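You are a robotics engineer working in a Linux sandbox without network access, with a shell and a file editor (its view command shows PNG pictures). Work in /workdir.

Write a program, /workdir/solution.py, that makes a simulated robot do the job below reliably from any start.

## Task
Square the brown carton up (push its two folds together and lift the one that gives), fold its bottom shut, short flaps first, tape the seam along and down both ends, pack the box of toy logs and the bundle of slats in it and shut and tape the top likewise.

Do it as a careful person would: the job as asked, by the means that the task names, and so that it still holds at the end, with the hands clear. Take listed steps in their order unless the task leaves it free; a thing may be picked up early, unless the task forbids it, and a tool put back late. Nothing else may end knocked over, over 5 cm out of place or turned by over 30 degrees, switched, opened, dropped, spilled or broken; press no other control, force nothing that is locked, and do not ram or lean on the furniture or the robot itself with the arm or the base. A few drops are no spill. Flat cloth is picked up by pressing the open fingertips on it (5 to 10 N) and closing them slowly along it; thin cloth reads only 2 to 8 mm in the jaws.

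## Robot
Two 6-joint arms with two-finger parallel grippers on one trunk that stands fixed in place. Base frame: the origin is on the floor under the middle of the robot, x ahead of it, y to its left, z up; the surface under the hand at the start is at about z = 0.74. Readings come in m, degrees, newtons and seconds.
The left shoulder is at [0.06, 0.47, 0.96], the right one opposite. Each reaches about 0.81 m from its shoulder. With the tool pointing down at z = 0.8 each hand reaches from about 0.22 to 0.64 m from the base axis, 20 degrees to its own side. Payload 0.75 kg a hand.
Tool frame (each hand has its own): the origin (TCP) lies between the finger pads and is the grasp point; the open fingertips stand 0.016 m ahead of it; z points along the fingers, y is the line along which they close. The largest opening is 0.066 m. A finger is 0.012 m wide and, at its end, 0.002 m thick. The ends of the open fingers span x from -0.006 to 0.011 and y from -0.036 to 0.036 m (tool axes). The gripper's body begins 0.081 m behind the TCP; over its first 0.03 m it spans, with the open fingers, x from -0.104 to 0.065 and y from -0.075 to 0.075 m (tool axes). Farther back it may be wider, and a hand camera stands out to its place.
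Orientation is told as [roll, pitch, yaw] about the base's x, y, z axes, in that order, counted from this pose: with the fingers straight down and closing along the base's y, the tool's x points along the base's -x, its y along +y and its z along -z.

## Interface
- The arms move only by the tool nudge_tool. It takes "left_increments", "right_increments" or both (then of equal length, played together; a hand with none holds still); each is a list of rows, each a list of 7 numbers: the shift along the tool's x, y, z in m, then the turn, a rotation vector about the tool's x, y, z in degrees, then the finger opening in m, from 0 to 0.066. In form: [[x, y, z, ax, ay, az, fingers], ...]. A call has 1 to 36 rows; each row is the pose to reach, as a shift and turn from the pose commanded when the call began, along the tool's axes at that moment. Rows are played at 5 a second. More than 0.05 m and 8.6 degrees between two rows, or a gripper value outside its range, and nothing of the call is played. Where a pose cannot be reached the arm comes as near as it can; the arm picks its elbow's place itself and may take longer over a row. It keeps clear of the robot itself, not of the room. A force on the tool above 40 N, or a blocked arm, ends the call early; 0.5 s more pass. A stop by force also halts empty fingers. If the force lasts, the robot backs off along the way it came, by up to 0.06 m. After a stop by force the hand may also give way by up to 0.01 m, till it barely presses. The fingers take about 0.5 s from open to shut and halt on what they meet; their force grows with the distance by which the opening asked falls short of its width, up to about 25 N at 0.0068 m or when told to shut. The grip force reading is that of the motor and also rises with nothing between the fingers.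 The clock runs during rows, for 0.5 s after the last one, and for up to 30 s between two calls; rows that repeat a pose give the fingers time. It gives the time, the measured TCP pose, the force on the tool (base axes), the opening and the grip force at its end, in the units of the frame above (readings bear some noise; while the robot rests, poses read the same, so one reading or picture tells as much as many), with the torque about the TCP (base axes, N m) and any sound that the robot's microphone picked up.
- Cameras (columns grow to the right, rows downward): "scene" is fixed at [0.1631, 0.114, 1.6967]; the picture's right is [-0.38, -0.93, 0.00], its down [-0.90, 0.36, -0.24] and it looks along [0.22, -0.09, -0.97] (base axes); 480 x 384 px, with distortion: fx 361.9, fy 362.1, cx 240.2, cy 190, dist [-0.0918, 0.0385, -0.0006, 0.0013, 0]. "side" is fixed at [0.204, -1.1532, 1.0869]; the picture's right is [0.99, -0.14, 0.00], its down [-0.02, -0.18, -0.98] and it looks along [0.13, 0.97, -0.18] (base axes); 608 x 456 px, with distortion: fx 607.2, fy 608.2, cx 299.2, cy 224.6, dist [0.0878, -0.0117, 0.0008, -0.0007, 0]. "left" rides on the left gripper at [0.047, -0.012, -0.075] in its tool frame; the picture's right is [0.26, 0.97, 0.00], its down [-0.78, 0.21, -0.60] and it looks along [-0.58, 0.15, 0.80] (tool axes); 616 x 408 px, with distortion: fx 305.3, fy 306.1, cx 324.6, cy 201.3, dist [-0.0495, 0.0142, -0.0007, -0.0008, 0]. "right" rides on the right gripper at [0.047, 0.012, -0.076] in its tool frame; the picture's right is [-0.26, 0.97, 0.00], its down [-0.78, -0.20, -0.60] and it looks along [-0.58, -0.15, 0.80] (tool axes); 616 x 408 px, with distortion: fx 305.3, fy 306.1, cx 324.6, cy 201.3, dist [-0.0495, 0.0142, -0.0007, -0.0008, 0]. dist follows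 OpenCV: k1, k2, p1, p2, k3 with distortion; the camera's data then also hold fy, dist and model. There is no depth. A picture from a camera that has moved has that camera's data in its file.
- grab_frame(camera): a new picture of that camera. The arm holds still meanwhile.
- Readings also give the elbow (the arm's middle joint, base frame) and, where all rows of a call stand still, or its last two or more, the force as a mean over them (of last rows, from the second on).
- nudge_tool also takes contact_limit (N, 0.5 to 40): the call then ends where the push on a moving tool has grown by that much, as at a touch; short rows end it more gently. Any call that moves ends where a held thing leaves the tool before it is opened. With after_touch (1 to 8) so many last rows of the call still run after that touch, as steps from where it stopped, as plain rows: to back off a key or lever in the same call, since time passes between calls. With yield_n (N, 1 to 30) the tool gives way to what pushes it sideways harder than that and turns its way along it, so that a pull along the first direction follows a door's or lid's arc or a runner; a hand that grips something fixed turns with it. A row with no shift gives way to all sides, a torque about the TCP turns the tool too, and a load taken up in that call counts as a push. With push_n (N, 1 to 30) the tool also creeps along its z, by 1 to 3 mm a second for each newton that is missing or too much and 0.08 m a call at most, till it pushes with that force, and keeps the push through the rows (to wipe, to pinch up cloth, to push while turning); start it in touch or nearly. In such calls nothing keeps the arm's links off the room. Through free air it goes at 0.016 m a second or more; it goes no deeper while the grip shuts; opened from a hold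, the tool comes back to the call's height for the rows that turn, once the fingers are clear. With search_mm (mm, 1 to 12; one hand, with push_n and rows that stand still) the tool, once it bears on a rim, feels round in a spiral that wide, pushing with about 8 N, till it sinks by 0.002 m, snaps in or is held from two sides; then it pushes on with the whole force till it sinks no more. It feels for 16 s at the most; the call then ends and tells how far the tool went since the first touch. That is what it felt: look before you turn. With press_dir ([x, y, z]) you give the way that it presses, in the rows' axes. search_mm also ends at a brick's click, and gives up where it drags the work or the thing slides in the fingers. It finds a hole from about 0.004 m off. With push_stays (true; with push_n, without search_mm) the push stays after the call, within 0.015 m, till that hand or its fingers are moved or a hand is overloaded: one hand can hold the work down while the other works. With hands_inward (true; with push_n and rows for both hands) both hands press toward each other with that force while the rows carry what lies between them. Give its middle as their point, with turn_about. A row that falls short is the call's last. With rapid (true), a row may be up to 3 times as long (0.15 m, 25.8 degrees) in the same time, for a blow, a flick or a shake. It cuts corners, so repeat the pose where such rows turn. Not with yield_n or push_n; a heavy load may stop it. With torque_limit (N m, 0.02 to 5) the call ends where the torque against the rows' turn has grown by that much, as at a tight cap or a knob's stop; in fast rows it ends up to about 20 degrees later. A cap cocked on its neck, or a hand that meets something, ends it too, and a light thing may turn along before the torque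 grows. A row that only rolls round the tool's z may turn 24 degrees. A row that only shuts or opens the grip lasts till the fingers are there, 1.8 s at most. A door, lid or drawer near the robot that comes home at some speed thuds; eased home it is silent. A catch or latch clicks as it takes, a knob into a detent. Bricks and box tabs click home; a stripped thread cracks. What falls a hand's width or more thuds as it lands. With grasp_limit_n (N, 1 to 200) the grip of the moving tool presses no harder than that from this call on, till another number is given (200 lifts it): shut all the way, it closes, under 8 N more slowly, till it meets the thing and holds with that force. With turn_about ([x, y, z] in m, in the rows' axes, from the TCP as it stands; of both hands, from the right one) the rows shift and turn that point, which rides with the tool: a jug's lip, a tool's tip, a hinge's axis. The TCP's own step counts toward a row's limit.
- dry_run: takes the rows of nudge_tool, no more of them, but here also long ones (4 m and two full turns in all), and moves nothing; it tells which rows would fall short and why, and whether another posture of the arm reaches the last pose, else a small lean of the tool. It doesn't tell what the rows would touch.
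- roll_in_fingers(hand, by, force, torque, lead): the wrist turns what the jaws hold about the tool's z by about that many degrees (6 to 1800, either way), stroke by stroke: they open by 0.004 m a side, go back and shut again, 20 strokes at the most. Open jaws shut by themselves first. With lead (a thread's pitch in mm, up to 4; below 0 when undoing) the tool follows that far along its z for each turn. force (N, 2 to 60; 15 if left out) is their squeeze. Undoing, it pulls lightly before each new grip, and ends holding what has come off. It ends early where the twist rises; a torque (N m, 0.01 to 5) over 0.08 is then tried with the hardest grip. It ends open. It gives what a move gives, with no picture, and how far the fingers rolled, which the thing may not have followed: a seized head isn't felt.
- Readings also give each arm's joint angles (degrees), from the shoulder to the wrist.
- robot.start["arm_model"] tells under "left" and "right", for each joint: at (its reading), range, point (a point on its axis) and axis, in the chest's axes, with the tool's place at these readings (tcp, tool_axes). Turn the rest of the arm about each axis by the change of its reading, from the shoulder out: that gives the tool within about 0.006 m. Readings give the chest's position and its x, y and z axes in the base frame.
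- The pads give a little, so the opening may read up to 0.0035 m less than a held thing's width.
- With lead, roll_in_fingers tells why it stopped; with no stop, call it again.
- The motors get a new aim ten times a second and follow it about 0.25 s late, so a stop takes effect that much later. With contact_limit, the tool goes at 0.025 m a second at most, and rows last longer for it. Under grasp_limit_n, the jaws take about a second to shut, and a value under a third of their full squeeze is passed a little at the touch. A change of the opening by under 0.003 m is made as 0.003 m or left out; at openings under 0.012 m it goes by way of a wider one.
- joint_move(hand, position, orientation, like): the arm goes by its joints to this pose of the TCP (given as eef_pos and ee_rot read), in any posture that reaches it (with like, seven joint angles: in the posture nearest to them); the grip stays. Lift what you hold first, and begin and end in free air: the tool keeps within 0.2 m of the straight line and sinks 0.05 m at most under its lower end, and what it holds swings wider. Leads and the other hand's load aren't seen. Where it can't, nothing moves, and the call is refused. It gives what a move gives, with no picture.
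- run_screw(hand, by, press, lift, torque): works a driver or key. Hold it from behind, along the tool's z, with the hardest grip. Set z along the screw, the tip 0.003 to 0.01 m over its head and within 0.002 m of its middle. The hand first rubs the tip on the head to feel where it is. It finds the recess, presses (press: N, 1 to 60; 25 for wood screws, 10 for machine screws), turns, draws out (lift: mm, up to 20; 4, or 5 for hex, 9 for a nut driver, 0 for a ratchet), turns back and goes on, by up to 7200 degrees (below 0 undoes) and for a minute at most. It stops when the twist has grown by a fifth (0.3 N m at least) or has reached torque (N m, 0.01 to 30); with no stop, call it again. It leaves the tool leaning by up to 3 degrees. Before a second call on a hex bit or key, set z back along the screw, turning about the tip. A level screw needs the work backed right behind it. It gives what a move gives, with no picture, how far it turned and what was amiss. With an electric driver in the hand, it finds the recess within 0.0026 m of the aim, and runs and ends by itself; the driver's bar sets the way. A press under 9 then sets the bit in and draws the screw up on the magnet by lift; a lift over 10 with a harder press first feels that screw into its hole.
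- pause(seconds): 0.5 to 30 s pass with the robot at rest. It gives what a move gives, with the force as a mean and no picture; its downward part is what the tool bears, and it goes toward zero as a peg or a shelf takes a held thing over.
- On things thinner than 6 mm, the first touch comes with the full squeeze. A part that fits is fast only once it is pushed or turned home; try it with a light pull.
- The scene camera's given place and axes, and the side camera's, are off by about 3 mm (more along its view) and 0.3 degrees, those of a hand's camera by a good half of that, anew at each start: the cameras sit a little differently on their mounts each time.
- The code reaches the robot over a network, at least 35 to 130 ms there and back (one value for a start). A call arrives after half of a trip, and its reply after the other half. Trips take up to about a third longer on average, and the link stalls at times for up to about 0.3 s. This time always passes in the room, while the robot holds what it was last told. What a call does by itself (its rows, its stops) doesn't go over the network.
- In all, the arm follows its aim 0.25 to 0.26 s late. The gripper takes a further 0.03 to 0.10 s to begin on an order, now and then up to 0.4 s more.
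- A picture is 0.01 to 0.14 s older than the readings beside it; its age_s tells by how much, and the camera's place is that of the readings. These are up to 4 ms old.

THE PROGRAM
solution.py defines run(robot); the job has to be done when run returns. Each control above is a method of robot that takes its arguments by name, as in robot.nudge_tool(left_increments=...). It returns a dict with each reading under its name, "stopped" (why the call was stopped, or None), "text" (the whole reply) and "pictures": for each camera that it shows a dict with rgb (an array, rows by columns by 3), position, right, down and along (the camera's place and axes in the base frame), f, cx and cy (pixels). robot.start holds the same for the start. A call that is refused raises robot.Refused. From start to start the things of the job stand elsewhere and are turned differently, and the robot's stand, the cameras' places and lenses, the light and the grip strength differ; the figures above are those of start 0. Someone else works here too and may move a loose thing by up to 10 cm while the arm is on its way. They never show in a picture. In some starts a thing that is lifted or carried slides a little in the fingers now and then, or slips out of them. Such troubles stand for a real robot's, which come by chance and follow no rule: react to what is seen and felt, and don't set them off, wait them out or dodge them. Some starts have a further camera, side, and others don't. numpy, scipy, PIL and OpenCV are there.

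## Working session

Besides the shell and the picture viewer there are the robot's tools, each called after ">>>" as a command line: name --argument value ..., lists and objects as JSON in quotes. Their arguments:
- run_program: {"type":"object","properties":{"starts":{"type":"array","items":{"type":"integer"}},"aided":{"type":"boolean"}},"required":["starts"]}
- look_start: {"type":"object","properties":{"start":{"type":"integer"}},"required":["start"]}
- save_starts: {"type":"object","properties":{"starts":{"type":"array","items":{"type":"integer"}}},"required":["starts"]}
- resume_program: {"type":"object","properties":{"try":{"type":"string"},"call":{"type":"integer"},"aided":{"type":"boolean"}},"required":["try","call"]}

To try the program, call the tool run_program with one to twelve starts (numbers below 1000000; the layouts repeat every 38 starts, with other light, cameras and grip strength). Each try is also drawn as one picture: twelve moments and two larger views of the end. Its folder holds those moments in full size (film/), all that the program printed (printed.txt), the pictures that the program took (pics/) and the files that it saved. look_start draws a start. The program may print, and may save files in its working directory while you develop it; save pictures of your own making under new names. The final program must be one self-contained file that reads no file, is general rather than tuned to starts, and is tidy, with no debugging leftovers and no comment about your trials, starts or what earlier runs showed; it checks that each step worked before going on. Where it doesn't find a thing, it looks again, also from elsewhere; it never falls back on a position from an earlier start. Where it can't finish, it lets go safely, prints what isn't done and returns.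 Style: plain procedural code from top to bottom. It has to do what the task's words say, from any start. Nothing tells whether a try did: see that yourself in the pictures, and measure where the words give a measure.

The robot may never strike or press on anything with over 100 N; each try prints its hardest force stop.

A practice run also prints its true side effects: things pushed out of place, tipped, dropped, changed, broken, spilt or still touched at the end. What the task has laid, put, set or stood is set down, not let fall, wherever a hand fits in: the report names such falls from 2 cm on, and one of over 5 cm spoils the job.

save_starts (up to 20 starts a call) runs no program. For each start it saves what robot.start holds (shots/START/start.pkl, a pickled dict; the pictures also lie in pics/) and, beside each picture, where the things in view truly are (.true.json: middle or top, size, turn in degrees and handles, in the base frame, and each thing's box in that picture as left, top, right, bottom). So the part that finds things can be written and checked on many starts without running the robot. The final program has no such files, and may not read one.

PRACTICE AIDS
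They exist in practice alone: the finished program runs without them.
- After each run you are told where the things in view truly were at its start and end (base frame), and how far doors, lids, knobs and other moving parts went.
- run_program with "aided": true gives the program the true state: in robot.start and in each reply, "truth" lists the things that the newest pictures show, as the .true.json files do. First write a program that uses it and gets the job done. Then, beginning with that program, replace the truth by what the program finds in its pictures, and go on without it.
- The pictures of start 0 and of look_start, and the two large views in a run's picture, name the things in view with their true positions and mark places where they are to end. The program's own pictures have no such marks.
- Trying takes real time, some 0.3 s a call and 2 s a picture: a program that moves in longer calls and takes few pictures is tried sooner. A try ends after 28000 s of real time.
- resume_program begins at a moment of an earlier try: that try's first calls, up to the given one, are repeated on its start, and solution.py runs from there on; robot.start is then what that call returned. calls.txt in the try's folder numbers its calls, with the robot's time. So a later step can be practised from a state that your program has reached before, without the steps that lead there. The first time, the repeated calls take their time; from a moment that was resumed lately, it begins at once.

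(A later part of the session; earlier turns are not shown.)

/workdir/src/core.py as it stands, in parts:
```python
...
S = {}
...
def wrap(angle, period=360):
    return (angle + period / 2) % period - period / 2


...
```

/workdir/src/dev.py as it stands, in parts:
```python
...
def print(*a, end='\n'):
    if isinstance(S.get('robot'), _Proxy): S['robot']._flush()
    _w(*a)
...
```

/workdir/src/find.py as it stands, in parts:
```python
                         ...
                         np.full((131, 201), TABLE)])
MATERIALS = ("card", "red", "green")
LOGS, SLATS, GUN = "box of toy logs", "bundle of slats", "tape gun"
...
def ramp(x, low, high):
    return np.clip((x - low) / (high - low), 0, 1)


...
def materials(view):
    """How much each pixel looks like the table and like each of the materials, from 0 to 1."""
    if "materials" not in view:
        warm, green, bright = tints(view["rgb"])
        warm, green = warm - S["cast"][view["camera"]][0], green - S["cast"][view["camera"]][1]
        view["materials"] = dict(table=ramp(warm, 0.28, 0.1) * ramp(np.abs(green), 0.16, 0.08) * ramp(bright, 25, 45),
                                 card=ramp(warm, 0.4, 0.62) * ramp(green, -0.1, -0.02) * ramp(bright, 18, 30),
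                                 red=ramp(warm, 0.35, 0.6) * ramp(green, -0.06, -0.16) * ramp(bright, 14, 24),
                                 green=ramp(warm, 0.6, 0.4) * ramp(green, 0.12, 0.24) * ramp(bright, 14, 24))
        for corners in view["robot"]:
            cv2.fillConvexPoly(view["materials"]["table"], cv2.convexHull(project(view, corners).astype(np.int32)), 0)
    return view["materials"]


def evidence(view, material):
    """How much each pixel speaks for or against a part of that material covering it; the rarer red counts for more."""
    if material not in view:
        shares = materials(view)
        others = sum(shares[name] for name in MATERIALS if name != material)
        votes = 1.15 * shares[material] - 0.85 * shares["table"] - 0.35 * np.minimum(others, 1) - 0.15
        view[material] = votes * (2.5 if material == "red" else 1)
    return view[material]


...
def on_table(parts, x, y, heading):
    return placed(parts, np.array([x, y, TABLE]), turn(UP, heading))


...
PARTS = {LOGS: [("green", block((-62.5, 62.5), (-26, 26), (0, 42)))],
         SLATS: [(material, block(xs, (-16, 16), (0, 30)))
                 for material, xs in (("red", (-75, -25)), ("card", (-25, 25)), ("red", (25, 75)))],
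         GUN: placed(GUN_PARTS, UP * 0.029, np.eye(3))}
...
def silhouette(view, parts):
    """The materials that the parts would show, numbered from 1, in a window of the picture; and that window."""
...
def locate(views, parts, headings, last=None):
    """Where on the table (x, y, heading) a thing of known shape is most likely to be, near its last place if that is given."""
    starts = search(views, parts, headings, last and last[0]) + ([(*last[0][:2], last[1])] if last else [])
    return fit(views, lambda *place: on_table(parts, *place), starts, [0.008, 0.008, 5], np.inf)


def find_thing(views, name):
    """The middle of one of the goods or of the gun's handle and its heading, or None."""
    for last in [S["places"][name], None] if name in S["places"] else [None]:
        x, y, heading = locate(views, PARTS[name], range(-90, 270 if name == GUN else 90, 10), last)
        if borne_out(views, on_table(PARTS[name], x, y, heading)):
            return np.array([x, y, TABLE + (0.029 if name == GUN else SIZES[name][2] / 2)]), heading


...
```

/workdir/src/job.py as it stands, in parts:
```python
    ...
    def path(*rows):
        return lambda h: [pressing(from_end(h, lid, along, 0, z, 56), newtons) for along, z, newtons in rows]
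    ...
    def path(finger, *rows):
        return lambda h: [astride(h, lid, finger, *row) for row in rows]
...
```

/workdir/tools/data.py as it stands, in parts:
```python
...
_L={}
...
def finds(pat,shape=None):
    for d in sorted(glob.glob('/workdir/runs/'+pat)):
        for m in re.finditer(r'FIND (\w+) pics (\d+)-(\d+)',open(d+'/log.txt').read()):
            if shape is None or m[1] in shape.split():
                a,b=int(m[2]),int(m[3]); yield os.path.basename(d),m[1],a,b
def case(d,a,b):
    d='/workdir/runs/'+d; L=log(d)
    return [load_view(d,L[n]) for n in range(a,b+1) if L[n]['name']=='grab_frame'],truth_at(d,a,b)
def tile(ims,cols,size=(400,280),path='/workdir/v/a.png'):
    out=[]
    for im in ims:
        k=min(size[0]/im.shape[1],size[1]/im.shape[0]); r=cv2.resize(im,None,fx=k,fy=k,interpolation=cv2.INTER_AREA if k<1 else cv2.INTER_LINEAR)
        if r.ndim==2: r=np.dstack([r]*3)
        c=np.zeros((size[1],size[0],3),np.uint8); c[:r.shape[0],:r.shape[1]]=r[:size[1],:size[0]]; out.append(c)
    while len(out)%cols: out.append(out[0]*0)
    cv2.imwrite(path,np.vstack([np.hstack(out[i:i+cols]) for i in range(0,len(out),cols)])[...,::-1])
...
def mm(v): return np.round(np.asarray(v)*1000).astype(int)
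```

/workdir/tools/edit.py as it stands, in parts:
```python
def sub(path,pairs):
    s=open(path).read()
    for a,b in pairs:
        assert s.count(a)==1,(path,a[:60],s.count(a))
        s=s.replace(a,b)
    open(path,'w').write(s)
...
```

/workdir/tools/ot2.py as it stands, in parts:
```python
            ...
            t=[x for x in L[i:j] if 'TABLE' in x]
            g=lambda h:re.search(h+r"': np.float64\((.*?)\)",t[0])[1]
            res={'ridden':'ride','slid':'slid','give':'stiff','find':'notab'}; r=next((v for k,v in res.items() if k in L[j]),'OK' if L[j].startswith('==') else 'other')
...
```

```bash
cd /workdir && cat src/dev.py && cat tools/build.py && cat exp/m0.py && cat tools/sum.py tools/before.py tools/env.py tools/data.py; ls tools runs | head -150
```

```text
import json as _js, pickle as _pk, base64 as _b64, copy as _copy, traceback as _tb, time as _time
np.set_printoptions(precision=4, suppress=True, linewidth=200)
_LOG = []
_OUT = open('log.txt', 'w')
def print(*a, end='\n'):
    if isinstance(S.get('robot'), _Proxy): S['robot']._flush()
    _w(*a)
def _w(*a):
    _OUT.write(' '.join(map(str, a)) + '\n'); _OUT.flush()
say = print
TRUTH = {}
def mm(v): return np.round(np.asarray(v) * 1000).astype(int)
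class _Proxy:
    def __init__(s, robot, n0):
        s._r = robot; s._n = n0; s.start = robot.start; s.Refused = robot.Refused; s._pend = None; s._last = None
        s._truth(robot.start)
    def _truth(s, r):
        if 'truth' in r:
            TRUTH['_new'] = sorted(set([t['name'] for t in r['truth']] + (TRUTH.get('_new', []) if s._last == 'grab_frame' else [])))
            for t in r['truth']: TRUTH[t['name']] = t
    def _snap(s):
        if _LOG: _LOG[-1]['S'] = _copy.deepcopy({k: (None if k == 'views' else v) for k, v in S.items() if k != 'robot' and not k.startswith('_')}); _LOG[-1]['S'].pop('carton', 0)
    def _flush(s):
        if s._pend is None: return
        n, name, kw, r = s._pend; s._pend = None
        o = f"#{n} t{r['time_s']:.0f}"
        for h in HANDS:
            if h + '_increments' in kw or kw.get('hand') == h or name == 'pause':
                p = S['at'][h][0]
                o += f" | {h[0]} {mm(p)} e{mm(p-S['cmd'][h][0])} a{gap(S['at'][h],S['cmd'][h])[1]:.1f} F{np.round(r[h+'_ft_force']).astype(int)} w{r[h+'_gripper_width']*1000:.1f}"
        known = ('time_s', 'left_', 'right_', 'chest', 'left joints', 'right joints', 'stops so far')
        ex = [l for l in r['text'].split('\n') if not l.startswith(known)]
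        _w(o.replace('  ', ' ').replace('[ ', '['), *ex)
    def __getattr__(s, name):
        def f(**kw):
            s._snap(); s._flush()
            s._n += 1
            try: r = getattr(s._r, name)(**kw)
            except s.Refused as e:
                _w(f'#{s._n} REFUSED {name} {e}'); raise
            s._truth(r); s._last = name
            for c, pc in r.get('pictures', {}).items():
                cv2.imwrite(f'p{s._n:04d}_{c}.png', pc['rgb'][..., ::-1], [cv2.IMWRITE_PNG_COMPRESSION, 1])
                _js.dump({k: (np.asarray(v).tolist()) for k, v in pc.items() if k != 'rgb'}, open(f'p{s._n:04d}_{c}.json', 'w'))
            _LOG.append(dict(n=s._n, name=name, kw=kw, reply={k: v for k, v in r.items() if k not in ('pictures',)}))
            if 'time_s' in r: s._pend = (s._n, name, kw, r)
            return r
        return f
_run = run
def experiment(robot): _run(robot)
def run(robot):
    px = _Proxy(robot, _RESUME[0] if _RESUME else 0)
    try:
        if _RESUME:
            S.update(_pk.loads(_b64.b64decode(_RESUME[1]))); S['robot'] = px
        experiment(px)
    except Exception:
        px._flush(); _w(_tb.format_exc())
    finally:
        px._snap(); px._flush()
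        _pk.dump(_LOG, open('log.pkl', 'wb'))
def ang():
    o=''
    for n in sorted(TRUTH['_new'],key=lambda n:n.split()[-2:][::-1]):
        if n.endswith('flap') or n.endswith('left wall'): o+=' '+''.join(w[0] for w in n.split()[2:4])+'=%.0f'%TRUTH[n]['now']
    return o
def tr(tag=''):
    if not TRUTH: return say(tag)
    o=tag+ang()
    for k,v in ((' lt=-0',''),(' rt=-0',''),(' lt=0',''),(' rt=0',''),(' ft=0',''),(' bt=0',''),(' ft=-0',''),(' bt=-0',''),(' lb=90',''),(' rb=90',''),(' fb=90',''),(' bb=90','')): o=o.replace(k,v)
    c=true_carton()
    if c: o+=f" | C{mm(c[0])} y{c[1]:.0f}"
    say(o+others())
def true_carton():
    N=TRUTH.get('_new',[]); g=lambda n,k='centre':np.array(TRUTH[n][k],float)
    if 'brown carton' in N and 'brown carton back wall' in N:
        c=(g('brown carton')+g('brown carton back wall'))/2
        ax=[g(n,'axis') for n in N if n.endswith('flap') and ('front' in n or 'back' in n)]
        if ax: return c,heading_of(ax[0])%180
    if 'brown carton left wall' in N and 'brown carton right wall' in N:
        a,b=g('brown carton left wall'),g('brown carton right wall'); return (a+b)/2,heading_of(a-b)%180
_WAS={}
def others():
    o=''
    for n in ('box of toy logs','bundle of slats','red tape gun','carton leaflet'):
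        if n in TRUTH:
            t=TRUTH[n]; v=np.array([*mm(t['centre']),t['yaw'],t['tilt']]).astype(int)
            if n not in _WAS or np.abs(v-_WAS[n]).max()>3: o+=f' {n.split()[-1]}{v}'; _WAS[n]=v
    return o
def _ag():
    A=S.get('_agree'); return ' '.join('%d/%d/%d'%(100*r[1],100*r[2]/max(r[0],1),100*r[4]/max(r[3],1)) for r in A)
_look=look
def look(camera):
    S['mount'].setdefault(camera,np.zeros(6)); v=_look(camera); v['n']=S['robot']._n; return v
def _pics(views): return 'pics %d-%d'%(views[0]['n'],views[-1]['n'])
_find_carton=find_carton
def find_carton(views,top=None):
    t0=_time.process_time(); c=_find_carton(views,top); o=f"  FIND carton{top or 0} {_pics(views)} [{_ag()}] {_time.process_time()-t0:.1f}s -> "
    if c is None: o+='None'
    else:
        o+=f"{mm(c[0][:2])} y{c[1]:.0f} w{c.wall:.0f} f{np.round(c.flaps).astype(int)}"
        if TRUTH:
            t=true_carton() if top else (np.array(TRUTH['brown carton']['centre']),TRUTH['brown carton']['yaw'])
            if t: o+=f" err{mm(c[0]-t[0])[:2]} {wrap(c[1]-t[1],180):.1f}"
    tr(o+' ||'); return c
_find_thing=find_thing
def find_thing(views,name):
    c=_find_thing(views,name); o=f"  FIND {name.split()[-1]} {_pics(views)} [{_ag()}] -> "
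    if c is None: o+='None'
    else:
        o+=f"{mm(c[0][:2])} y{c[1]:.0f}"
        t=TRUTH.get('red tape gun' if name==GUN else name)
        if t: o+=f" err{mm(c[0]-(t['handles'][0] if name==GUN else t['centre']))[:2]} {wrap(c[1]-t['yaw'],180):.1f}"
    say(o+others()); return c
_seen_inside=seen_inside
def seen_inside(views,box,name):
    r=_seen_inside(views,box,name); say(f"  INSIDE {name.split()[-1]} {_pics(views)} {np.round(np.sqrt(S['_agree'])*1000)} {r}"); return r
_find_lying=find_lying
def find_lying(views,box):
    r=_find_lying(views,box); say('  LYING %.0f'%S['_agree'],r is not None); return r
_looks_shut=looks_shut
def looks_shut(view,lid):
    r=_looks_shut(view,lid); say('  SHUT %.2f'%S['_agree'],view['n'],r); return r
_taped_share=taped_share
def taped_share(views,lid):
    r=_taped_share(views,lid); say('  TAPED share %.2f'%r,_pics(views)); return r
_is_taped=is_taped
def is_taped(lid,depth):
    say('-- is_taped'); r=_is_taped(lid,depth); say('  IS_TAPED',r); return r
_tape_contrast=tape_contrast
def tape_contrast(view,lid,places):
    r=_tape_contrast(view,lid,places)
    if len(places)<10: say(f"  CLOSEUP {round((lid[0][2]-TABLE)*1000)} {view['camera']} {view['n']}",np.round(r,2))
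    return r
_feel_table=feel_table
def feel_table(flat):
    r=_feel_table(flat); say('  TABLE',{h:round(v*1000,1) for h,v in r.items()}); return r
_note_grip=note_grip
def note_grip():
    ok=_note_grip(); g,Rg=S['gun']; E=Rot.from_matrix(Rg@GUN_HANGING[1].T).as_rotvec(degrees=True); o=f"  GRIP pic {S['robot']._n} {mm(g)} {np.round(E,1)}"
    if 'red tape gun' in TRUTH.get('_new',[]):
        t=TRUTH['red tape gun']; p,Rt=S['at']['right']; R=Rt@Rg.T; hp=np.array(t['handles'][0])
        d=R.T@(np.array(t['centre'])-hp); pry=heading_of(d)-10.8; piv=np.degrees(np.arctan2(d[2],d[0])); G=R@turn(UP,pry)@turn(Y,-piv)
        o+=f" true: pry {pry:.1f} piv {piv:.1f} roller err {mm(R.T@(p+R@(ROLLER-g)-hp-G@ROLLER))}"
    tr(o); return ok
_get_bearings=get_bearings
def _logged(f):
    def g(*a):
        say('==',f.__name__,*[x for x in a if isinstance(x,(int,str))]); r=f(*a)
        if f is _get_bearings: say('cal %.2f'%S['_cal'][0],len(S['_cal'][1]),'work',mm(S['work'][0]),*(np.round(S['offset'][h],1) for h in HANDS))
        return r
    return g
STEPS=tuple((w,_logged(f),*a) for w,f,*a in STEPS)
def _sub(name):
    f=globals()[name]
    def g(*a,**k):
        say('--',name); return f(*a,**k)
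    globals()[name]=g
for _n in 'drag_flat open_tube carry slide fold_short_flaps fold_long_flaps hold_flaps take_gun tape_seam lay_gun_down drag_goods let_go'.split(): _sub(_n)
CLOSEUPS=False
_roll_tape=roll_tape
def roll_tape(lid,*rows,**k):
    r=_roll_tape(lid,*rows,**k); R=S['at']['right'][1]@S['gun'][1].T; p=S['at']['right'][0]+R@(ROLLER-S['gun'][0])-lid[0]
    h=S['heard']; o=roller(true_lid(UPRIGHT if S['packed'] else INVERTED) or lid) if TAPEPICS else 'read %s'%mm([p@level(lid[1]),p@level(lid[1]-90),p[2]])
    say('>>',*np.round(rows[-1]).astype(int),'|',h,'|',o); return r
TAPEPICS=False
_lay=lay_gun_down
def lay_gun_down():
    _lay()
    if CLOSEUPS: closeups()
def closeups():
    top=UPRIGHT if S['packed'] else INVERTED
    box=find_carton(survey(),top)
    if box is None: return
    lid=raised(box,TABLE+top/1000)
    for h in HANDS:
        for row in ((215,0,10,66,62),(200,0,10,66,72),(190,0,20,66,80),(180,0,20,66,86)):
            p=from_end(h,lid,*row); path=[shifted(p,UP*0.08),p]
            if reaches(h,path,2) and clearance(hand_points(path),'carton')>-0.03:
                try:
                    jump(h,*path); move(**{h:p}); look(h); say(f"  CLOSEUP {top} {h} {S['robot']._n}"); move(**{h:path[0]})
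                except Unfinished as e: say('closeup',e)
                break
def roller(lid,cam='scene'):
    """true roller position in the lid's axes"""
    cam and look(cam); t=TRUTH['red tape gun']; hp=np.array(t['handles'][0]); R=S['at']['right'][1]@S['gun'][1].T
    d=R.T@(np.array(t['centre'])-hp); pry=heading_of(d)-10.8; piv=np.degrees(np.arctan2(d[2],d[0]))
    G=R@turn(UP,pry)@turn(Y,-piv); c,yaw=lid; f=lambda p:mm([(p-c)@level(yaw),(p-c)@level(yaw-90),(p-c)[2]])
    lean=np.degrees(np.arctan2(-G[:,0]@level(yaw),-G[2,0]))
    return f"roller {f(hp+G@ROLLER)} read {f(S['at']['right'][0]+R@(ROLLER-S['gun'][0]))} lean {lean:.0f} pry {pry:.0f} piv {piv:.0f}"
def true_lid(top):
    c=true_carton(); return (np.array([c[0][0],c[0][1],TABLE+top/1000+0.002]),c[1]) if c else None
def stepper(lid,top):
    def go(*rows,pic=True,step=0.005):
        S['heard']=''; move(right=[gun_pose(lid,*r) for r in rows],step=step,swing=3); h=S['heard']; o=''
        if pic:
            look('scene'); t=true_lid(top); o=roller(t or lid,None)+(' L%s'%mm((t[0]-lid[0])@turn(UP,lid[1]))[:2] if t else '')
        say('>>',*np.round(rows[-1]).astype(int),'|',h,'|',o); return h
    return go
def rd(lid):
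    R=S['at']['right'][1]@S['gun'][1].T; p=S['at']['right'][0]+R@(ROLLER-S['gun'][0])-lid[0]; return p@level(lid[1])*1000
import sys,pickle,base64,glob,os
# build.py exp.py [try call]
src=''.join(open(f).read() for f in open('src/parts').read().split())
res='None'
if len(sys.argv)>2:
    d=glob.glob(f'runs/{int(sys.argv[2]):03d}_*')[0] if sys.argv[2].isdigit() else 'runs/'+sys.argv[2]
    L=pickle.load(open(d+'/log.pkl','rb'))
    n=int(sys.argv[3]) if len(sys.argv)>3 else L[-1]['n']
    e=[x for x in L if x['n']==n][0]
    res=repr((n,base64.b64encode(pickle.dumps(e['S'])).decode()))
    open('.resume','w').write(os.path.basename(d)[:3])
    print('resume',os.path.basename(d),n)
open('solution.py','w').write(src+f'_RESUME={res}\n'+open('src/dev.py').read()+open(sys.argv[1]).read())
compile(open('solution.py').read(),'solution.py','exec')

import sys,glob,re
for d in sorted(glob.glob(f'/workdir/runs/{int(sys.argv[1]):03d}_*'),key=lambda d:int(d.split('start')[1])):
    L=open(d+'/log.txt').read().split('\n'); st=''.join(dict(get_bearings='B',square_up='S',close_side='C',turn_over='T',splay_flaps='F',pack='P',put_gun_back='g')[l.split()[1]] for l in L if l.startswith('=='))
    t=[m[1] for l in L for m in [re.match(r'#\d+ t(\d+)',l)] if m][-1]
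    print(d.split('_')[-1],st,f't{t}',*[l[:22] for l in L if l.startswith('cal')][:1],' '.join(l[3:] for l in L if l.startswith(('-- drag','-- slide','-- hold'))),'DONE' if any(l.startswith('The carton') for l in L) else 'FAIL')
    step=''
    for l in L:
        if l.startswith('--') and 'let_go' not in l or l.startswith('=='): step=l
        if l.startswith(('Trouble','Not')) or 'REFUSED' in l or re.match(r'\w*Error',l): print('     ',step[3:],':',l[:170])
import sys,re
d,pat,n=sys.argv[1],sys.argv[2],int(sys.argv[3])
L=open(f'/workdir/runs/{d}/log.txt').read().split('\n'); i=[k for k,l in enumerate(L) if pat in l][int(sys.argv[4]) if len(sys.argv)>4 else 0]
out=[]
for k,l in enumerate(L[:i+1]):
    l=l.replace('the force on the tool passed its limit','').replace('; the commanded pose is now the measured one','').replace('(the readings are from after the stop)','')
    if l.startswith('>>') and out and out[-1][0]=='#': out[-1]=re.sub(r' heard.*','',out[-1])+' '+l.replace('| read','').replace('|  ','')
    else: out.append(re.sub(r'pics \S+ ','',l))
print('\n'.join(re.sub(' +',' ',l)[:165] for l in out[-n:]))
import sys,pickle,os,numpy as np
sys.path.insert(0,'/workdir/tools')
from lay import layout
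np.set_printoptions(precision=3,suppress=True,linewidth=200)
G=globals()
exec(''.join(open('/workdir/'+f).read() for f in open('/workdir/src/parts').read().split()))
class R0: start=pickle.load(open('/workdir/shots/2/start.pkl','rb'))
def setup(n):
    begin(R0); T={**layout(2),'red tape gun':layout(8)['red tape gun'],**layout(n)}
    if os.path.exists('/workdir/tools/extra.pkl'): T.update(pickle.load(open('/workdir/tools/extra.pkl','rb')).get(n,{}))
    t=T['carton leaflet']; ax=turn(UP,t['yaw']+90)@LEAFLET_AXES
    S['things']['leaflet']=[(np.array(t['centre'])+ax[:,2]*-0.02,ax,np.array([.44,.33,.1]))]
    for name in SIZES: note_thing(name,(np.array(T[name]['centre']),T[name]['yaw']))
    note_thing(GUN,(np.array(T['red tape gun']['handles'][0]),T['red tape gun']['yaw']))
    S['work']=(np.array([0.362,-0.138,TABLE]),134); S['gun']=GUN_HANGING; S['misses']=0; S['packing']=PACKING_PLACES[0]
    t=T['brown carton']; return T,(np.array([*t['centre'][:2],0.74]),t['yaw']%180)
def mm(v): return np.round(np.asarray(v)*1000).astype(int)
def near(points):
    d={n:min((np.abs((points-c)@a)-s/2).max(1).min() for c,a,s in B) for n,B in S['things'].items()}; k=min(d,key=d.get); return '%s%d'%(k[-5:],d[k]*1000)
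def room(h,path):
    q=posture(h,path,-1)
    if q is None: return 'X'
    w=follow(h,q,path); m=np.minimum(w-JOINT_LOW,JOINT_HIGH-w).min(0); P=[forward(h,x) for x in w]; pts=hand_points(P)
    return 'q%d:%d v%d span%d deck%d'%(m.argmin()+1,m.min(),np.abs(np.diff(w,axis=0)).max(),606-1000*max(np.linalg.norm(p-HAND*R[:,2]-shoulder(h)) for p,R in P),np.maximum(pts[:,0]-0.175,pts[:,2]-0.83).min()*1000)
"""offline data set: views + truth at each FIND of the runs given"""
import sys,pickle,os,re,glob,json,numpy as np,cv2
np.set_printoptions(precision=3,suppress=True,linewidth=200)
G=globals()
exec(''.join(open('/workdir/'+f).read() for f in open('/workdir/src/parts').read().split()))
def load_view(d,e):
    f=glob.glob(f"{d}/p{e['n']:04d}_*.png")[0]; cam=f[:-4].split('_')[-1]; pc=json.load(open(f[:-4]+'.json')); pc['rgb']=cv2.imread(f)[...,::-1].copy()
    class R:
        def grab_frame(s,camera): return dict(pictures={camera:pc})
    S.update(e['S']); S['robot']=R(); S['mount'].setdefault('side',np.zeros(6)); v=look(cam); v['n']=e['n']; return v
_L={}
def log(d):
    if d not in _L: _L[d]={e['n']:e for e in pickle.load(open(d+'/log.pkl','rb'))}
    return _L[d]
def truth_at(d,a,b):
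    T={}; new=set()
    for n,e in log(d).items():
        if n>b: break
        for t in e['reply'].get('truth',[]):
            T[t['name']]=t
            if n>=a: new.add(t['name'])
    T['_new']=new; return T
def finds(pat,shape=None):
    for d in sorted(glob.glob('/workdir/runs/'+pat)):
        for m in re.finditer(r'FIND (\w+) pics (\d+)-(\d+)',open(d+'/log.txt').read()):
            if shape is None or m[1] in shape.split():
                a,b=int(m[2]),int(m[3]); yield os.path.basename(d),m[1],a,b
def case(d,a,b):
    d='/workdir/runs/'+d; L=log(d)
    return [load_view(d,L[n]) for n in range(a,b+1) if L[n]['name']=='grab_frame'],truth_at(d,a,b)
def tile(ims,cols,size=(400,280),path='/workdir/v/a.png'):
    out=[]
    for im in ims:
        k=min(size[0]/im.shape[1],size[1]/im.shape[0]); r=cv2.resize(im,None,fx=k,fy=k,interpolation=cv2.INTER_AREA if k<1 else cv2.INTER_LINEAR)
        if r.ndim==2: r=np.dstack([r]*3)
        c=np.zeros((size[1],size[0],3),np.uint8); c[:r.shape[0],:r.shape[1]]=r[:size[1],:size[0]]; out.append(c)
    while len(out)%cols: out.append(out[0]*0)
    cv2.imwrite(path,np.vstack([np.hstack(out[i:i+cols]) for i in range(0,len(out),cols)])[...,::-1])
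def label(im,t):
    im=im.copy(); cv2.putText(im,t,(5,22),0,0.7,(0,0,0),4); cv2.putText(im,t,(5,22),0,0.7,(255,255,0),2); return im
def mm(v): return np.round(np.asarray(v)*1000).astype(int)
runs:
003_start2
004_start2
005_start2
006_start2
006_start23
006_start4
007_start2
007_start23
008_start2
009_start2
010_start2
010_start23
010_start4
011_start2
012_start2
013_start2
014_start2
015_start2
016_start2
017_start2
018_start2
019_start2
020_start2
021_start2
022_start2
023_start2
024_start2
025_start2
026_start2
027_start2
028_start2
029_start2
030_start2
031_start2
032_start2
033_start2
034_start2
035_start2
036_start2
037_start2
038_start2
039_start2
040_start2
041_start2
042_start2
043_start2
044_start2
045_start2
046_start2
047_start2
048_start2
049_start2
050_start2
051_start2
052_start2
053_start2
054_start2
055_start2
056_start2
057_start2
058_start2
059_start2
060_start2
061_start2
062_start2
063_start2
064_start2
065_start2
066_start2
066_start23
067_start0
067_start1
067_start10
067_start15
067_start18
067_start28
067_start32
067_start33
067_start4
067_start5
067_start6
067_start9
068_start0
069_start0
070_start0
071_start0
072_start0
073_start0
074_start0
075_start0
076_start0
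077_start5
078_start5
079_start5
080_start32
081_start2
081_start32
082_start2
083_start2
084_start2
085_start2
086_start32
087_start32
088_start32
089_start0
089_start10
089_start15
089_start18
089_start20
089_start28
089_start32
089_start33
089_start4
089_start5
089_start7
089_start9
090_start5
091_start2
092_start2
093_start2
094_start2
095_start0
095_start5
096_start10
096_start20
096_start4
097_start1
097_start10
097_start11
097_start12
097_start15
097_start18
097_start2
097_start3
097_start32
097_start6
097_start8
097_start9
098_start10
099_start0
099_start13
099_start14
099_start16
099_start17
099_start19
099_start20
099_start32
099_start4
099_start5
```

```bash
cd /workdir && grep -n "FIND slats" runs/102_start23/log.txt | head -8; cat > tools/t23.py <<'E'
from data import *
d='102_start23'
ims=[]
for a,b in ((244,245),):
    V,T=case(d,a,b)
    t=T['bundle of slats']; print(t['centre'],t['yaw'])
    x,y,hd=locate(V,PARTS[SLATS],range(-90,90,10),S['places'][SLATS]); print(x,y,hd)
    parts=on_table(PARTS[SLATS],x,y,hd)
    for v in V:
        pic,win=silhouette(v,parts); M=materials(v)
        print(v['camera'],{n:[round(float(M[m][win][pic==1+MATERIALS.index(n)].mean()),2) for m in M] for n in ('red','card')},list(M))
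        im=v['rgb'][win].copy(); ims.append(im); ims.append((np.dstack([M['red'][win],M['card'][win],M['table'][win]])*255).astype(np.uint8)); ims.append((pic*100).astype(np.uint8))
tile(ims,3)
E
cd tools && python3 t23.py
```

```text
21:  FIND slats pics 24-26 [63/0/0 48/0/0 52/3/0] -> [503 195] y15 err[-2 -4] -0.5
35:  FIND slats pics 37-39 [63/0/0 49/0/0 52/3/0] -> [503 195] y15 err[-2 -4] -0.4
63:  FIND slats pics 63-65 [62/0/0 48/0/0 1/0/0] -> [504 196] y14 err[-1 -3] -0.6
271:  FIND slats pics 224-226 [62/0/0 48/0/0 51/4/0] -> [503 195] y14 err[-2 -4] -0.6
289:  FIND slats pics 239-241 [62/0/0 47/0/0 48/3/0] -> [503 196] y15 err[-2 -3] -0.4
292:  FIND slats pics 244-245 [51/0/0 23/0/0] -> None
302:  FIND slats pics 250-252 [61/0/0 48/0/0 52/2/0] -> [504 195] y15 err[-1 -4] -0.5
305:  FIND slats pics 255-256 [52/0/0 23/0/0] -> None
[0.505, 0.199, 0.755] -165.0
0.502557455580695 0.19413328793786783 14.24249005254111
left {'red': [0.0, 0.0, 0.98, 0.0], 'card': [0.0, 0.52, 0.0, 0.0]} ['table', 'card', 'red', 'green']
scene {'red': [0.0, 0.01, 0.24, 0.0], 'card': [0.0, 0.42, 0.0, 0.0]} ['table', 'card', 'red', 'green']
```

View /workdir/v/a.png

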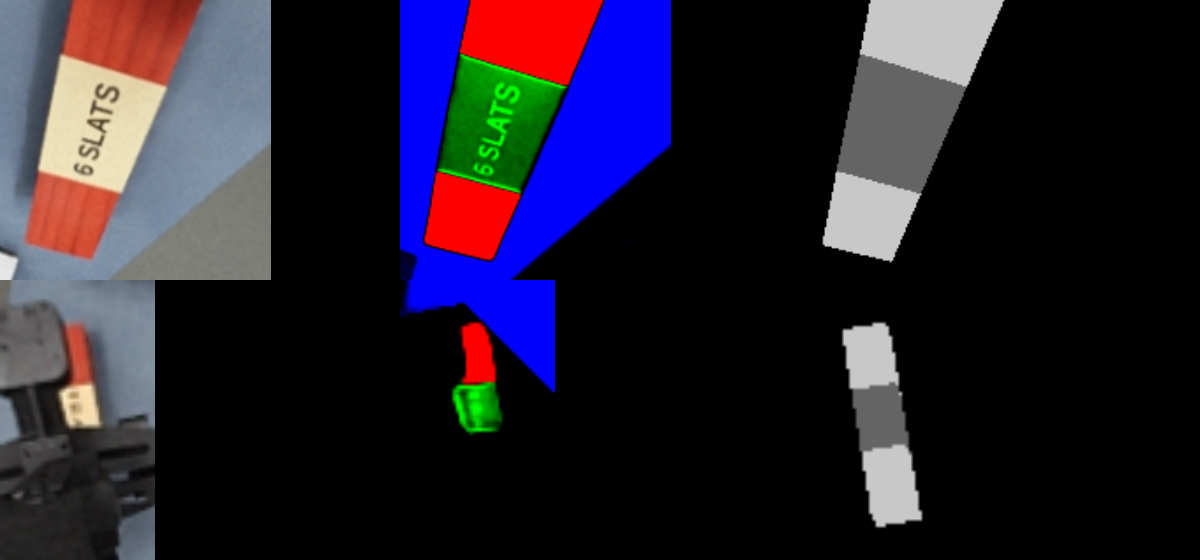

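```bash
cd /workdir && cat > tools/own.py <<'E'
import re,glob,collections,numpy as np
D=collections.defaultdict(lambda:collections.defaultdict(list))
for d in sorted(glob.glob('/workdir/runs/09[7-9]_*')+glob.glob('/workdir/runs/1??_*')):
    for m in re.finditer(r'FIND (\w+) pics (\d+)-(\d+) \[([^\]]*)\].*?-> (\S+)',open(d+'/log.txt').read()):
        own=[int(x.split('/')[0]) for x in m[4].split()]
        D[m[1]][int(d.split('start')[1])].append((max(own),m[5]!='None'))
for k,v in D.items():
    print(k,' '.join(f"{s}:{min([o for o,ok in r if ok] or [0])}"+(f"(N{max(o for o,ok in r if not ok)})" if not all(ok for o,ok in r) else '') for s,r in sorted(v.items())))
E
python3 tools/own.py; ls runs | tail -45 | tr '\n' ' '; du -sh runs; df -h /workdir | tail -1
```

```text
carton162 0:92(N99) 1:95(N98) 2:92(N99) 3:94(N99) 4:92(N98) 5:94(N97) 6:90(N97) 7:80(N98) 8:92(N97) 9:93(N99) 10:92(N95) 11:92(N96) 12:95(N97) 13:91(N99) 14:94(N97) 15:94(N99) 16:94(N99) 17:94(N96) 18:94(N96) 19:93(N98) 20:92(N99) 21:92(N98) 22:93(N98) 23:76(N99) 24:92(N98) 25:93(N98) 26:94(N98) 27:92(N98) 28:93(N98) 29:89(N99) 30:94(N95) 31:93(N99) 32:90(N99) 33:93(N98)
carton0 0:94 1:96 2:95 3:96 4:96 5:96 6:95 7:95 8:96 9:96 10:95 11:95 12:95 13:96 14:94 15:96 16:95 17:95 18:95 19:95 20:96 21:94 22:94 23:95 24:93 25:94 26:94 27:95 28:96 29:96 30:96 31:94 32:94 33:95
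logs 0:88 1:86 2:86 3:88 4:83 5:87 6:83 7:83 8:87 9:82 10:85 11:86 12:84 13:92 14:83 15:86 16:84 17:85 18:85 19:89 20:87 21:84 22:87 23:85 24:82 25:85 26:85 27:89 28:87 29:85 30:82 31:84 32:87 33:86
slats 0:91 1:84 2:89 3:92 4:86 5:87 6:89 7:78 8:75 9:87 10:83 11:91 12:89 13:90 14:87 15:90 16:89 17:87 18:87 19:85 20:92 21:84 22:86 23:61(N52) 24:84 25:90 26:90 27:88 28:78 29:87 30:89(N50) 31:88 32:71 33:90
gun 0:81 1:80 2:67 3:80 4:79 5:79 6:76 7:82 8:76 9:73 10:81 11:77 12:78 13:80 14:78 15:78 16:82 17:80 18:71(N50) 19:71 20:80 21:80 22:79 23:77 24:79 25:80 26:76 27:60(N59) 28:78 29:69 30:65 31:74(N35) 32:78 33:80
carton92 0:85 1:88 2:86 3:88 4:85 5:87 6:88 7:86 8:86 11:87 12:89 14:87 15:87 16:87 17:87 18:86 21:86 22:86 23:88 24:85 25:85 26:86 28:88 29:87 30:87 31:86 33:86
095_start0 095_start5 096_start10 096_start20 096_start4 097_start1 097_start10 097_start11 097_start12 097_start15 097_start18 097_start2 097_start3 097_start32 097_start6 097_start8 097_start9 098_start10 099_start0 099_start13 099_start14 099_start16 099_start17 099_start19 099_start20 099_start32 099_start4 099_start5 099_start7 099_start9 100_start32 101_start19 101_start9 102_start21 102_start22 102_start23 102_start24 102_start25 102_start26 102_start27 102_start28 102_start29 102_start30 102_start31 102_start33 6.1G	runs
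/dev/vda        252G  8.1G   74G  10% /
```

```bash
cd /workdir && grep -h -E "FIND (gun|slats).*None" runs/09[7-9]_*/log.txt runs/10[0-2]_*/log.txt /dev/null -H | grep -v start23 | cut -c1-150 | awk '!s[substr($0,1,20)]++ || NR<12'; grep -E "FIND gun" runs/102_start27/log.txt runs/102_start30/log.txt runs/097_start2/log.txt runs/102_start29/log.txt | cut -c1-140 | head -50
```

```text
runs/097_start18/log.txt:  FIND gun pics 119-121 [0/0/0 20/15/22 0/0/0] -> None
runs/097_start18/log.txt:  FIND gun pics 221-223 [0/0/0 50/3/0 0/0/0] -> None
runs/097_start18/log.txt:  FIND gun pics 312-314 [35/2/1 31/2/3 25/8/0] -> None
runs/102_start27/log.txt:  FIND gun pics 116-118 [59/9/5 21/1/7 0/16/0] -> None
runs/102_start27/log.txt:  FIND gun pics 121-123 [0/0/0 0/0/0 0/0/0] -> None
runs/102_start27/log.txt:  FIND gun pics 126-128 [25/3/10 5/0/2 24/4/9] -> None
runs/102_start27/log.txt:  FIND gun pics 133-135 [59/10/5 23/0/8 0/18/0] -> None
runs/102_start27/log.txt:  FIND gun pics 138-140 [0/0/0 0/0/0 0/0/0] -> None
runs/102_start27/log.txt:  FIND gun pics 143-145 [26/4/11 4/0/1 24/5/10] -> None
runs/102_start27/log.txt:  FIND gun pics 150-152 [58/10/5 22/0/7 0/16/0] -> None
runs/102_start27/log.txt:  FIND gun pics 155-157 [0/0/0 0/0/0 0/0/0] -> None
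runs/102_start30/log.txt:  FIND slats pics 24-26 [50/3/15 47/2/23 18/1/41] -> None
runs/102_start31/log.txt:  FIND gun pics 202-204 [21/4/0 0/0/0 0/0/0] -> None
runs/102_start27/log.txt:  FIND gun pics 24-26 [84/2/0 79/3/0 0/0/0] -> [ 351 -480] y14 err[1 1] 0.9
runs/102_start27/log.txt:  FIND gun pics 50-52 [84/2/0 79/1/0 0/0/0] -> [ 352 -480] y14 err[2 1] 1.0
runs/102_start27/log.txt:  FIND gun pics 75-77 [84/2/0 1/0/0 0/0/0] -> [ 350 -480] y14 err[0 1] 0.6
runs/102_start27/log.txt:  FIND gun pics 103-104 [71/1/1 83/2/0] -> [ 349 -481] y14 err[-1  0] 0.6
runs/102_start27/log.txt:  FIND gun pics 116-118 [59/9/5 21/1/7 0/16/0] -> None
runs/102_start27/log.txt:  FIND gun pics 121-123 [0/0/0 0/0/0 0/0/0] -> None
runs/102_start27/log.txt:  FIND gun pics 126-128 [25/3/10 5/0/2 24/4/9] -> None
runs/102_start27/log.txt:  FIND gun pics 133-135 [59/10/5 23/0/8 0/18/0] -> None
runs/102_start27/log.txt:  FIND gun pics 138-140 [0/0/0 0/0/0 0/0/0] -> None
runs/102_start27/log.txt:  FIND gun pics 143-145 [26/4/11 4/0/1 24/5/10] -> None
runs/102_start27/log.txt:  FIND gun pics 150-152 [58/10/5 22/0/7 0/16/0] -> None
runs/102_start27/log.txt:  FIND gun pics 155-157 [0/0/0 0/0/0 0/0/0] -> None
runs/102_start27/log.txt:  FIND gun pics 160-162 [26/3/10 6/0/1 24/5/10] -> None
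runs/102_start27/log.txt:  FIND gun pics 167-169 [59/10/5 23/0/7 0/16/0] -> None
runs/102_start27/log.txt:  FIND gun pics 172-174 [0/0/0 0/0/0 0/0/0] -> None
runs/102_start27/log.txt:  FIND gun pics 177-179 [26/4/11 5/0/1 24/4/10] -> None
runs/102_start27/log.txt:  FIND gun pics 184-186 [60/11/5 22/0/7 0/19/0] -> [ 587 -527] y100 err[ 62 -56] 23.0
runs/102_start27/log.txt:  FIND gun pics 201-202 [0/1/0 0/0/0] -> None gun[ 536 -427  826   77   90]
runs/102_start27/log.txt:  FIND gun pics 213-215 [59/9/5 32/1/7 0/15/0] -> None
runs/102_start27/log.txt:  FIND gun pics 218-220 [0/0/0 0/0/0 0/0/0] -> None
runs/102_start27/log.txt:  FIND gun pics 223-225 [24/4/11 4/0/1 25/5/10] -> None
runs/102_start27/log.txt:  FIND gun pics 230-232 [58/12/6 34/0/7 0/23/0] -> None
runs/102_start27/log.txt:  FIND gun pics 235-237 [0/0/0 0/0/0 0/0/0] -> None
runs/102_start27/log.txt:  FIND gun pics 240-242 [25/4/11 6/0/1 24/4/10] -> None
runs/102_start27/log.txt:  FIND gun pics 247-249 [59/11/6 31/0/7 0/20/0] -> None
runs/102_start27/log.txt:  FIND gun pics 252-254 [0/0/0 0/0/0 0/0/0] -> None
runs/102_start27/log.txt:  FIND gun pics 257-259 [25/4/11 5/0/1 25/5/10] -> None
runs/102_start27/log.txt:  FIND gun pics 264-266 [59/11/6 32/0/7 0/19/0] -> None
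runs/102_start27/log.txt:  FIND gun pics 269-271 [0/0/0 0/0/0 0/0/0] -> None
runs/102_start27/log.txt:  FIND gun pics 274-276 [25/5/11 4/0/2 26/7/10] -> None
runs/102_start27/log.txt:  FIND gun pics 281-283 [59/11/5 32/0/7 0/20/0] -> None
runs/102_start27/log.txt:  FIND gun pics 286-288 [0/0/0 0/0/0 0/0/0] -> None
runs/102_start27/log.txt:  FIND gun pics 291-293 [28/3/11 6/0/1 23/5/9] -> None
runs/102_start27/log.txt:  FIND gun pics 298-300 [59/11/6 31/0/7 0/19/0] -> None
runs/102_start27/log.txt:  FIND gun pics 303-305 [0/0/0 0/0/0 0/0/0] -> None
runs/102_start27/log.txt:  FIND gun pics 308-310 [25/4/11 5/0/1 24/5/10] -> None
runs/102_start30/log.txt:  FIND gun pics 34-36 [79/2/0 75/2/0 66/5/0] -> [ 337 -375] y3 err[-3 -1] 0.5
runs/102_start30/log.txt:  FIND gun pics 47-49 [80/2/0 75/2/0 65/5/0] -> [ 337 -375] y3 err[-3 -1] 0.8
runs/102_start30/log.txt:  FIND gun pics 72-74 [81/2/0 84/0/0 66/5/0] -> [ 336 -375] y3 err[-4 -1] 0.6
runs/102_start30/log.txt:  FIND gun pics 97-99 [55/2/0 0/0/0 65/5/0] -> [ 337 -375] y3 err[-3 -1] 0.7
runs/102_start30/log.txt:  FIND gun pics 123-124 [77/4/0 80/4/0] -> [ 339 -375] y3 err[-1 -1] 0.9
runs/102_start30/log.txt:  FIND gun pics 198-200 [78/1/0 5/0/0 71/4/0] -> [ 328 -375] y2 err[-4  3] -0.3
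runs/102_start30/log.txt:  FIND gun pics 290-292 [84/1/0 2/0/7 70/5/0] -> [ 329 -376] y2 err[-3  2] 0.1
runs/102_start30/log.txt:  FIND gun pics 316-317 [77/4/0 79/4/0] -> [ 331 -379] y3 err[-1 -1] 1.3
runs/102_start30/log.txt:  FIND gun pics 389-391 [81/1/0 79/2/0 71/4/0] -> [ 326 -376] y2 err[-4  1] -0.6
runs/097_start2/log.txt:  FIND gun pics 24-26 [73/3/0 78/2/0 62/4/0] -> [ 358 -379] y-1 err[-4  3] -0.7
runs/097_start2/log.txt:  FIND gun pics 50-52 [73/4/0 81/1/0 62/4/0] -> [ 358 -380] y-1 err[-4  2] -0.5
runs/097_start2/log.txt:  FIND gun pics 67-69 [67/2/0 0/1/0 64/3/0] -> [ 358 -379] y-1 err[-4  3] -0.8
runs/097_start2/log.txt:  FIND gun pics 93-94 [76/6/0 74/5/0] -> [ 359 -383] y1 err[-3 -1] 0.9
runs/097_start2/log.txt:  FIND gun pics 153-155 [71/4/0 14/1/0 66/6/0] -> [ 356 -376] y3 err[-5 -1] 0.5
```

```bash
cd /workdir && cp src/find.py src/find_o1.py && cp src/job.py src/job_o1.py && cp src/core.py src/core_o1.py && cat tools/edit.py && python3 - <<'E'
import sys; sys.path.insert(0,'tools')
from edit import *
sub('src/find.py',[('MATERIALS = ("card", "red", "green")','MATERIALS = ("card", "red", "green", "paper")'),
('''                                 red=ramp(warm, 0.35''','''                                 paper=ramp(warm, 0.15, 0.3) * ramp(green, -0.1, -0.02) * ramp(bright, 50, 80),
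                                 red=ramp(warm, 0.35'''),
('for name in MATERIALS if name != material','for name in MATERIALS[:3] if name != material'),
('("card", (-25, 25)), ("red", (25, 75))','("paper", (-25, 25)), ("red", (25, 75))')])
E
cat > tools/tsl.py <<'E'
from data import *
import data,collections
seen=collections.Counter()
for pat in ('097_*','099_*','102_*'):
  for d,k,a,b in finds(pat,'slats'):
    key=(d,b-a); seen[key]+=1
    if seen[key]>1: continue
    data._L.clear() if d not in ''.join(data._L) else 0
    V,T=case(d,a,b); S['places']={} if b-a==2 else S['places']
    r=find_thing(V,SLATS); t=T[SLATS]; A=S['_agree']
    print(d[4:],b-a,' '.join('%d/%d/%d'%(100*x[1],100*x[2]/max(x[0],1),100*x[4]/max(x[3],1)) for x in A),r and (mm(r[0]-t['centre'])[:2],round(wrap(r[1]-t['yaw'],180),1)),end=' | ' if b-a==2 else '\n',flush=True)
E
cd tools && time python3 tsl.py 2>&1 | sed 's/array//g;s/np.float64//g;s/  */ /g'
```

```text
def sub(path,pairs):
    s=open(path).read()
    for a,b in pairs:
        assert s.count(a)==1,(path,a[:60],s.count(a))
        s=s.replace(a,b)
    open(path,'w').write(s)
def between_(path,a,b,new):
    s=open(path).read(); assert s.count(a)==1,a; i=s.index(a); j=s.index(b,i); open(path,'w').write(s[:i]+new+s[j:])
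start1 2 83/0/0 86/1/0 68/5/0 (([ 11, -14]), (-1.0)) | start1 1 97/0/0 21/0/0 (([ 11, -11]), (-1.4))
start10 2 37/7/0 85/0/0 62/10/1 (([-2, 0]), (0.3)) | start11 2 78/0/0 91/1/0 85/1/0 (([3, 5]), (0.3)) | start11 1 98/0/0 42/1/0 (([1, 4]), (0.8))
start12 2 12/0/0 79/0/0 71/10/0 (([ 7, -6]), (0.1)) | start12 1 95/0/0 44/5/0 (([10, -3]), (-0.4))
start15 2 84/0/0 92/0/0 43/5/0 (([-1, 4]), (0.6)) | start15 1 97/0/0 67/0/0 (([-2, 4]), (-0.5))
start18 2 87/1/0 87/0/0 76/5/0 (([ 4, -3]), (0.8)) | start18 1 96/0/0 72/2/0 (([ 8, -3]), (0.0))
start2 2 93/0/0 85/0/0 81/2/0 (([-1, -1]), (-0.3)) | start2 1 97/0/0 77/0/0 (([-3, -1]), (-0.1))
start3 2 86/0/0 85/0/0 68/1/0 (([-3, 0]), (-0.1)) | start3 1 98/0/0 5/0/0 (([-4, -2]), (0.3))
start32 2 87/0/0 85/1/0 84/2/0 (([ 2, -4]), (-0.1)) | start6 2 64/1/0 85/0/0 43/0/0 (([ 1, -3]), (0.3)) | start6 1 97/0/0 43/3/0 (([-3, -3]), (-0.9))
start8 2 85/0/0 84/2/0 76/9/0 (([ 4, -1]), (1.1)) | start8 1 97/0/0 84/1/0 (([ 2, -1]), (-0.7))
start9 2 91/0/0 80/0/0 75/6/0 (([ 0, -3]), (-0.5)) | start0 2 85/0/0 89/0/0 41/0/0 (([ 7, -4]), (-0.5)) | start0 1 97/0/0 35/0/0 (([ 6, -4]), (-0.5))
start13 2 88/0/0 88/0/0 70/1/0 (([ 5, -3]), (0.1)) | start14 2 8/0/0 90/0/0 87/0/0 (([ 2, -4]), (-0.9)) | start14 1 97/0/0 47/0/0 (([ 2, -5]), (-1.0))
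start16 2 82/0/0 85/0/0 82/1/0 (([3, 0]), (-0.4)) | start16 1 97/0/0 26/0/0 (([3, 0]), (-0.7))
start17 2 87/0/0 88/0/0 84/1/0 (([ 5, -2]), (0.3)) | start17 1 97/0/0 47/0/0 (([ 4, -2]), (-0.1))
start19 2 84/0/0 87/0/0 87/1/0 (([ 0, -7]), (-0.6)) | start20 2 84/0/0 93/0/0 73/6/0 (([ 3, -9]), (-1.4)) | start32 2 86/0/0 85/2/0 87/0/0 (([ 2, -1]), (0.5)) | start4 2 86/1/0 88/0/0 42/1/0 (([ 2, -4]), (0.1)) | start4 1 98/0/0 57/0/0 (([ 4, -5]), (0.2))
start5 2 82/0/0 84/1/0 86/2/0 (([3, 0]), (-0.5)) | start5 1 98/0/0 65/0/0 (([2, 2]), (-0.0))
start7 2 86/0/0 90/0/0 62/21/0 (([ 4, -2]), (0.7)) | start7 1 97/0/0 83/3/0 (([ 2, -3]), (-0.5))
start9 2 90/0/0 81/0/0 75/6/0 (([ 0, -3]), (-0.4)) | start21 2 86/1/0 77/0/0 77/9/0 (([-3, -1]), (0.6)) | start21 1 97/0/0 16/0/0 (([0, 0]), (0.1))
start22 2 86/0/0 89/0/0 77/9/0 (([ 3, -9]), (-0.6)) | start22 1 97/0/0 43/0/0 (([ 4, -8]), (-1.3))
start23 2 89/0/0 91/0/0 79/3/0 (([-2, -4]), (-0.5)) | start23 1 97/0/0 23/0/0 (([-3, -5]), (-0.7))
start24 2 72/12/0 86/0/0 70/19/0 (([1, 8]), (1.3)) | start24 1 96/0/0 16/0/0 (([ 1, 13]), (1.2))
start25 2 86/0/0 92/0/0 80/5/0 (([-3, -1]), (0.5)) | start25 1 97/0/0 0/0/0 (([-3, 0]), (0.4))
start26 2 0/0/0 91/1/0 84/1/0 (([-3, 0]), (-0.5)) | start26 1 98/0/0 13/0/0 (([-3, -2]), (-0.9))
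start27 2 86/0/0 89/0/0 83/0/0 (([0, 1]), (0.6)) | start28 2 82/0/0 71/0/0 83/3/0 (([1, 4]), (0.5)) | start28 1 97/0/0 81/1/0 (([2, 7]), (0.4))
start29 2 86/0/0 90/0/0 82/1/0 (([ 0, -1]), (-0.2)) | start29 1 97/0/0 83/0/0 (([0, 0]), (-0.4))
start30 2 2/0/0 92/0/0 79/4/0 (([1, 1]), (-0.1)) | start30 1 97/0/0 51/0/0 (([-1, 3]), (-0.0))
start31 2 86/0/0 81/1/0 80/0/0 (([ 3, -2]), (-0.0)) | start31 1 97/0/0 76/0/0 (([1, 0]), (-0.3))
start33 2 86/1/0 84/0/0 54/5/0 (([-3, 1]), (0.5)) | start33 1 98/0/0 24/0/0 (([-4, 4]), (0.0))
real	0m15.614s
user	0m15.730s
sys	0m0.321s
```

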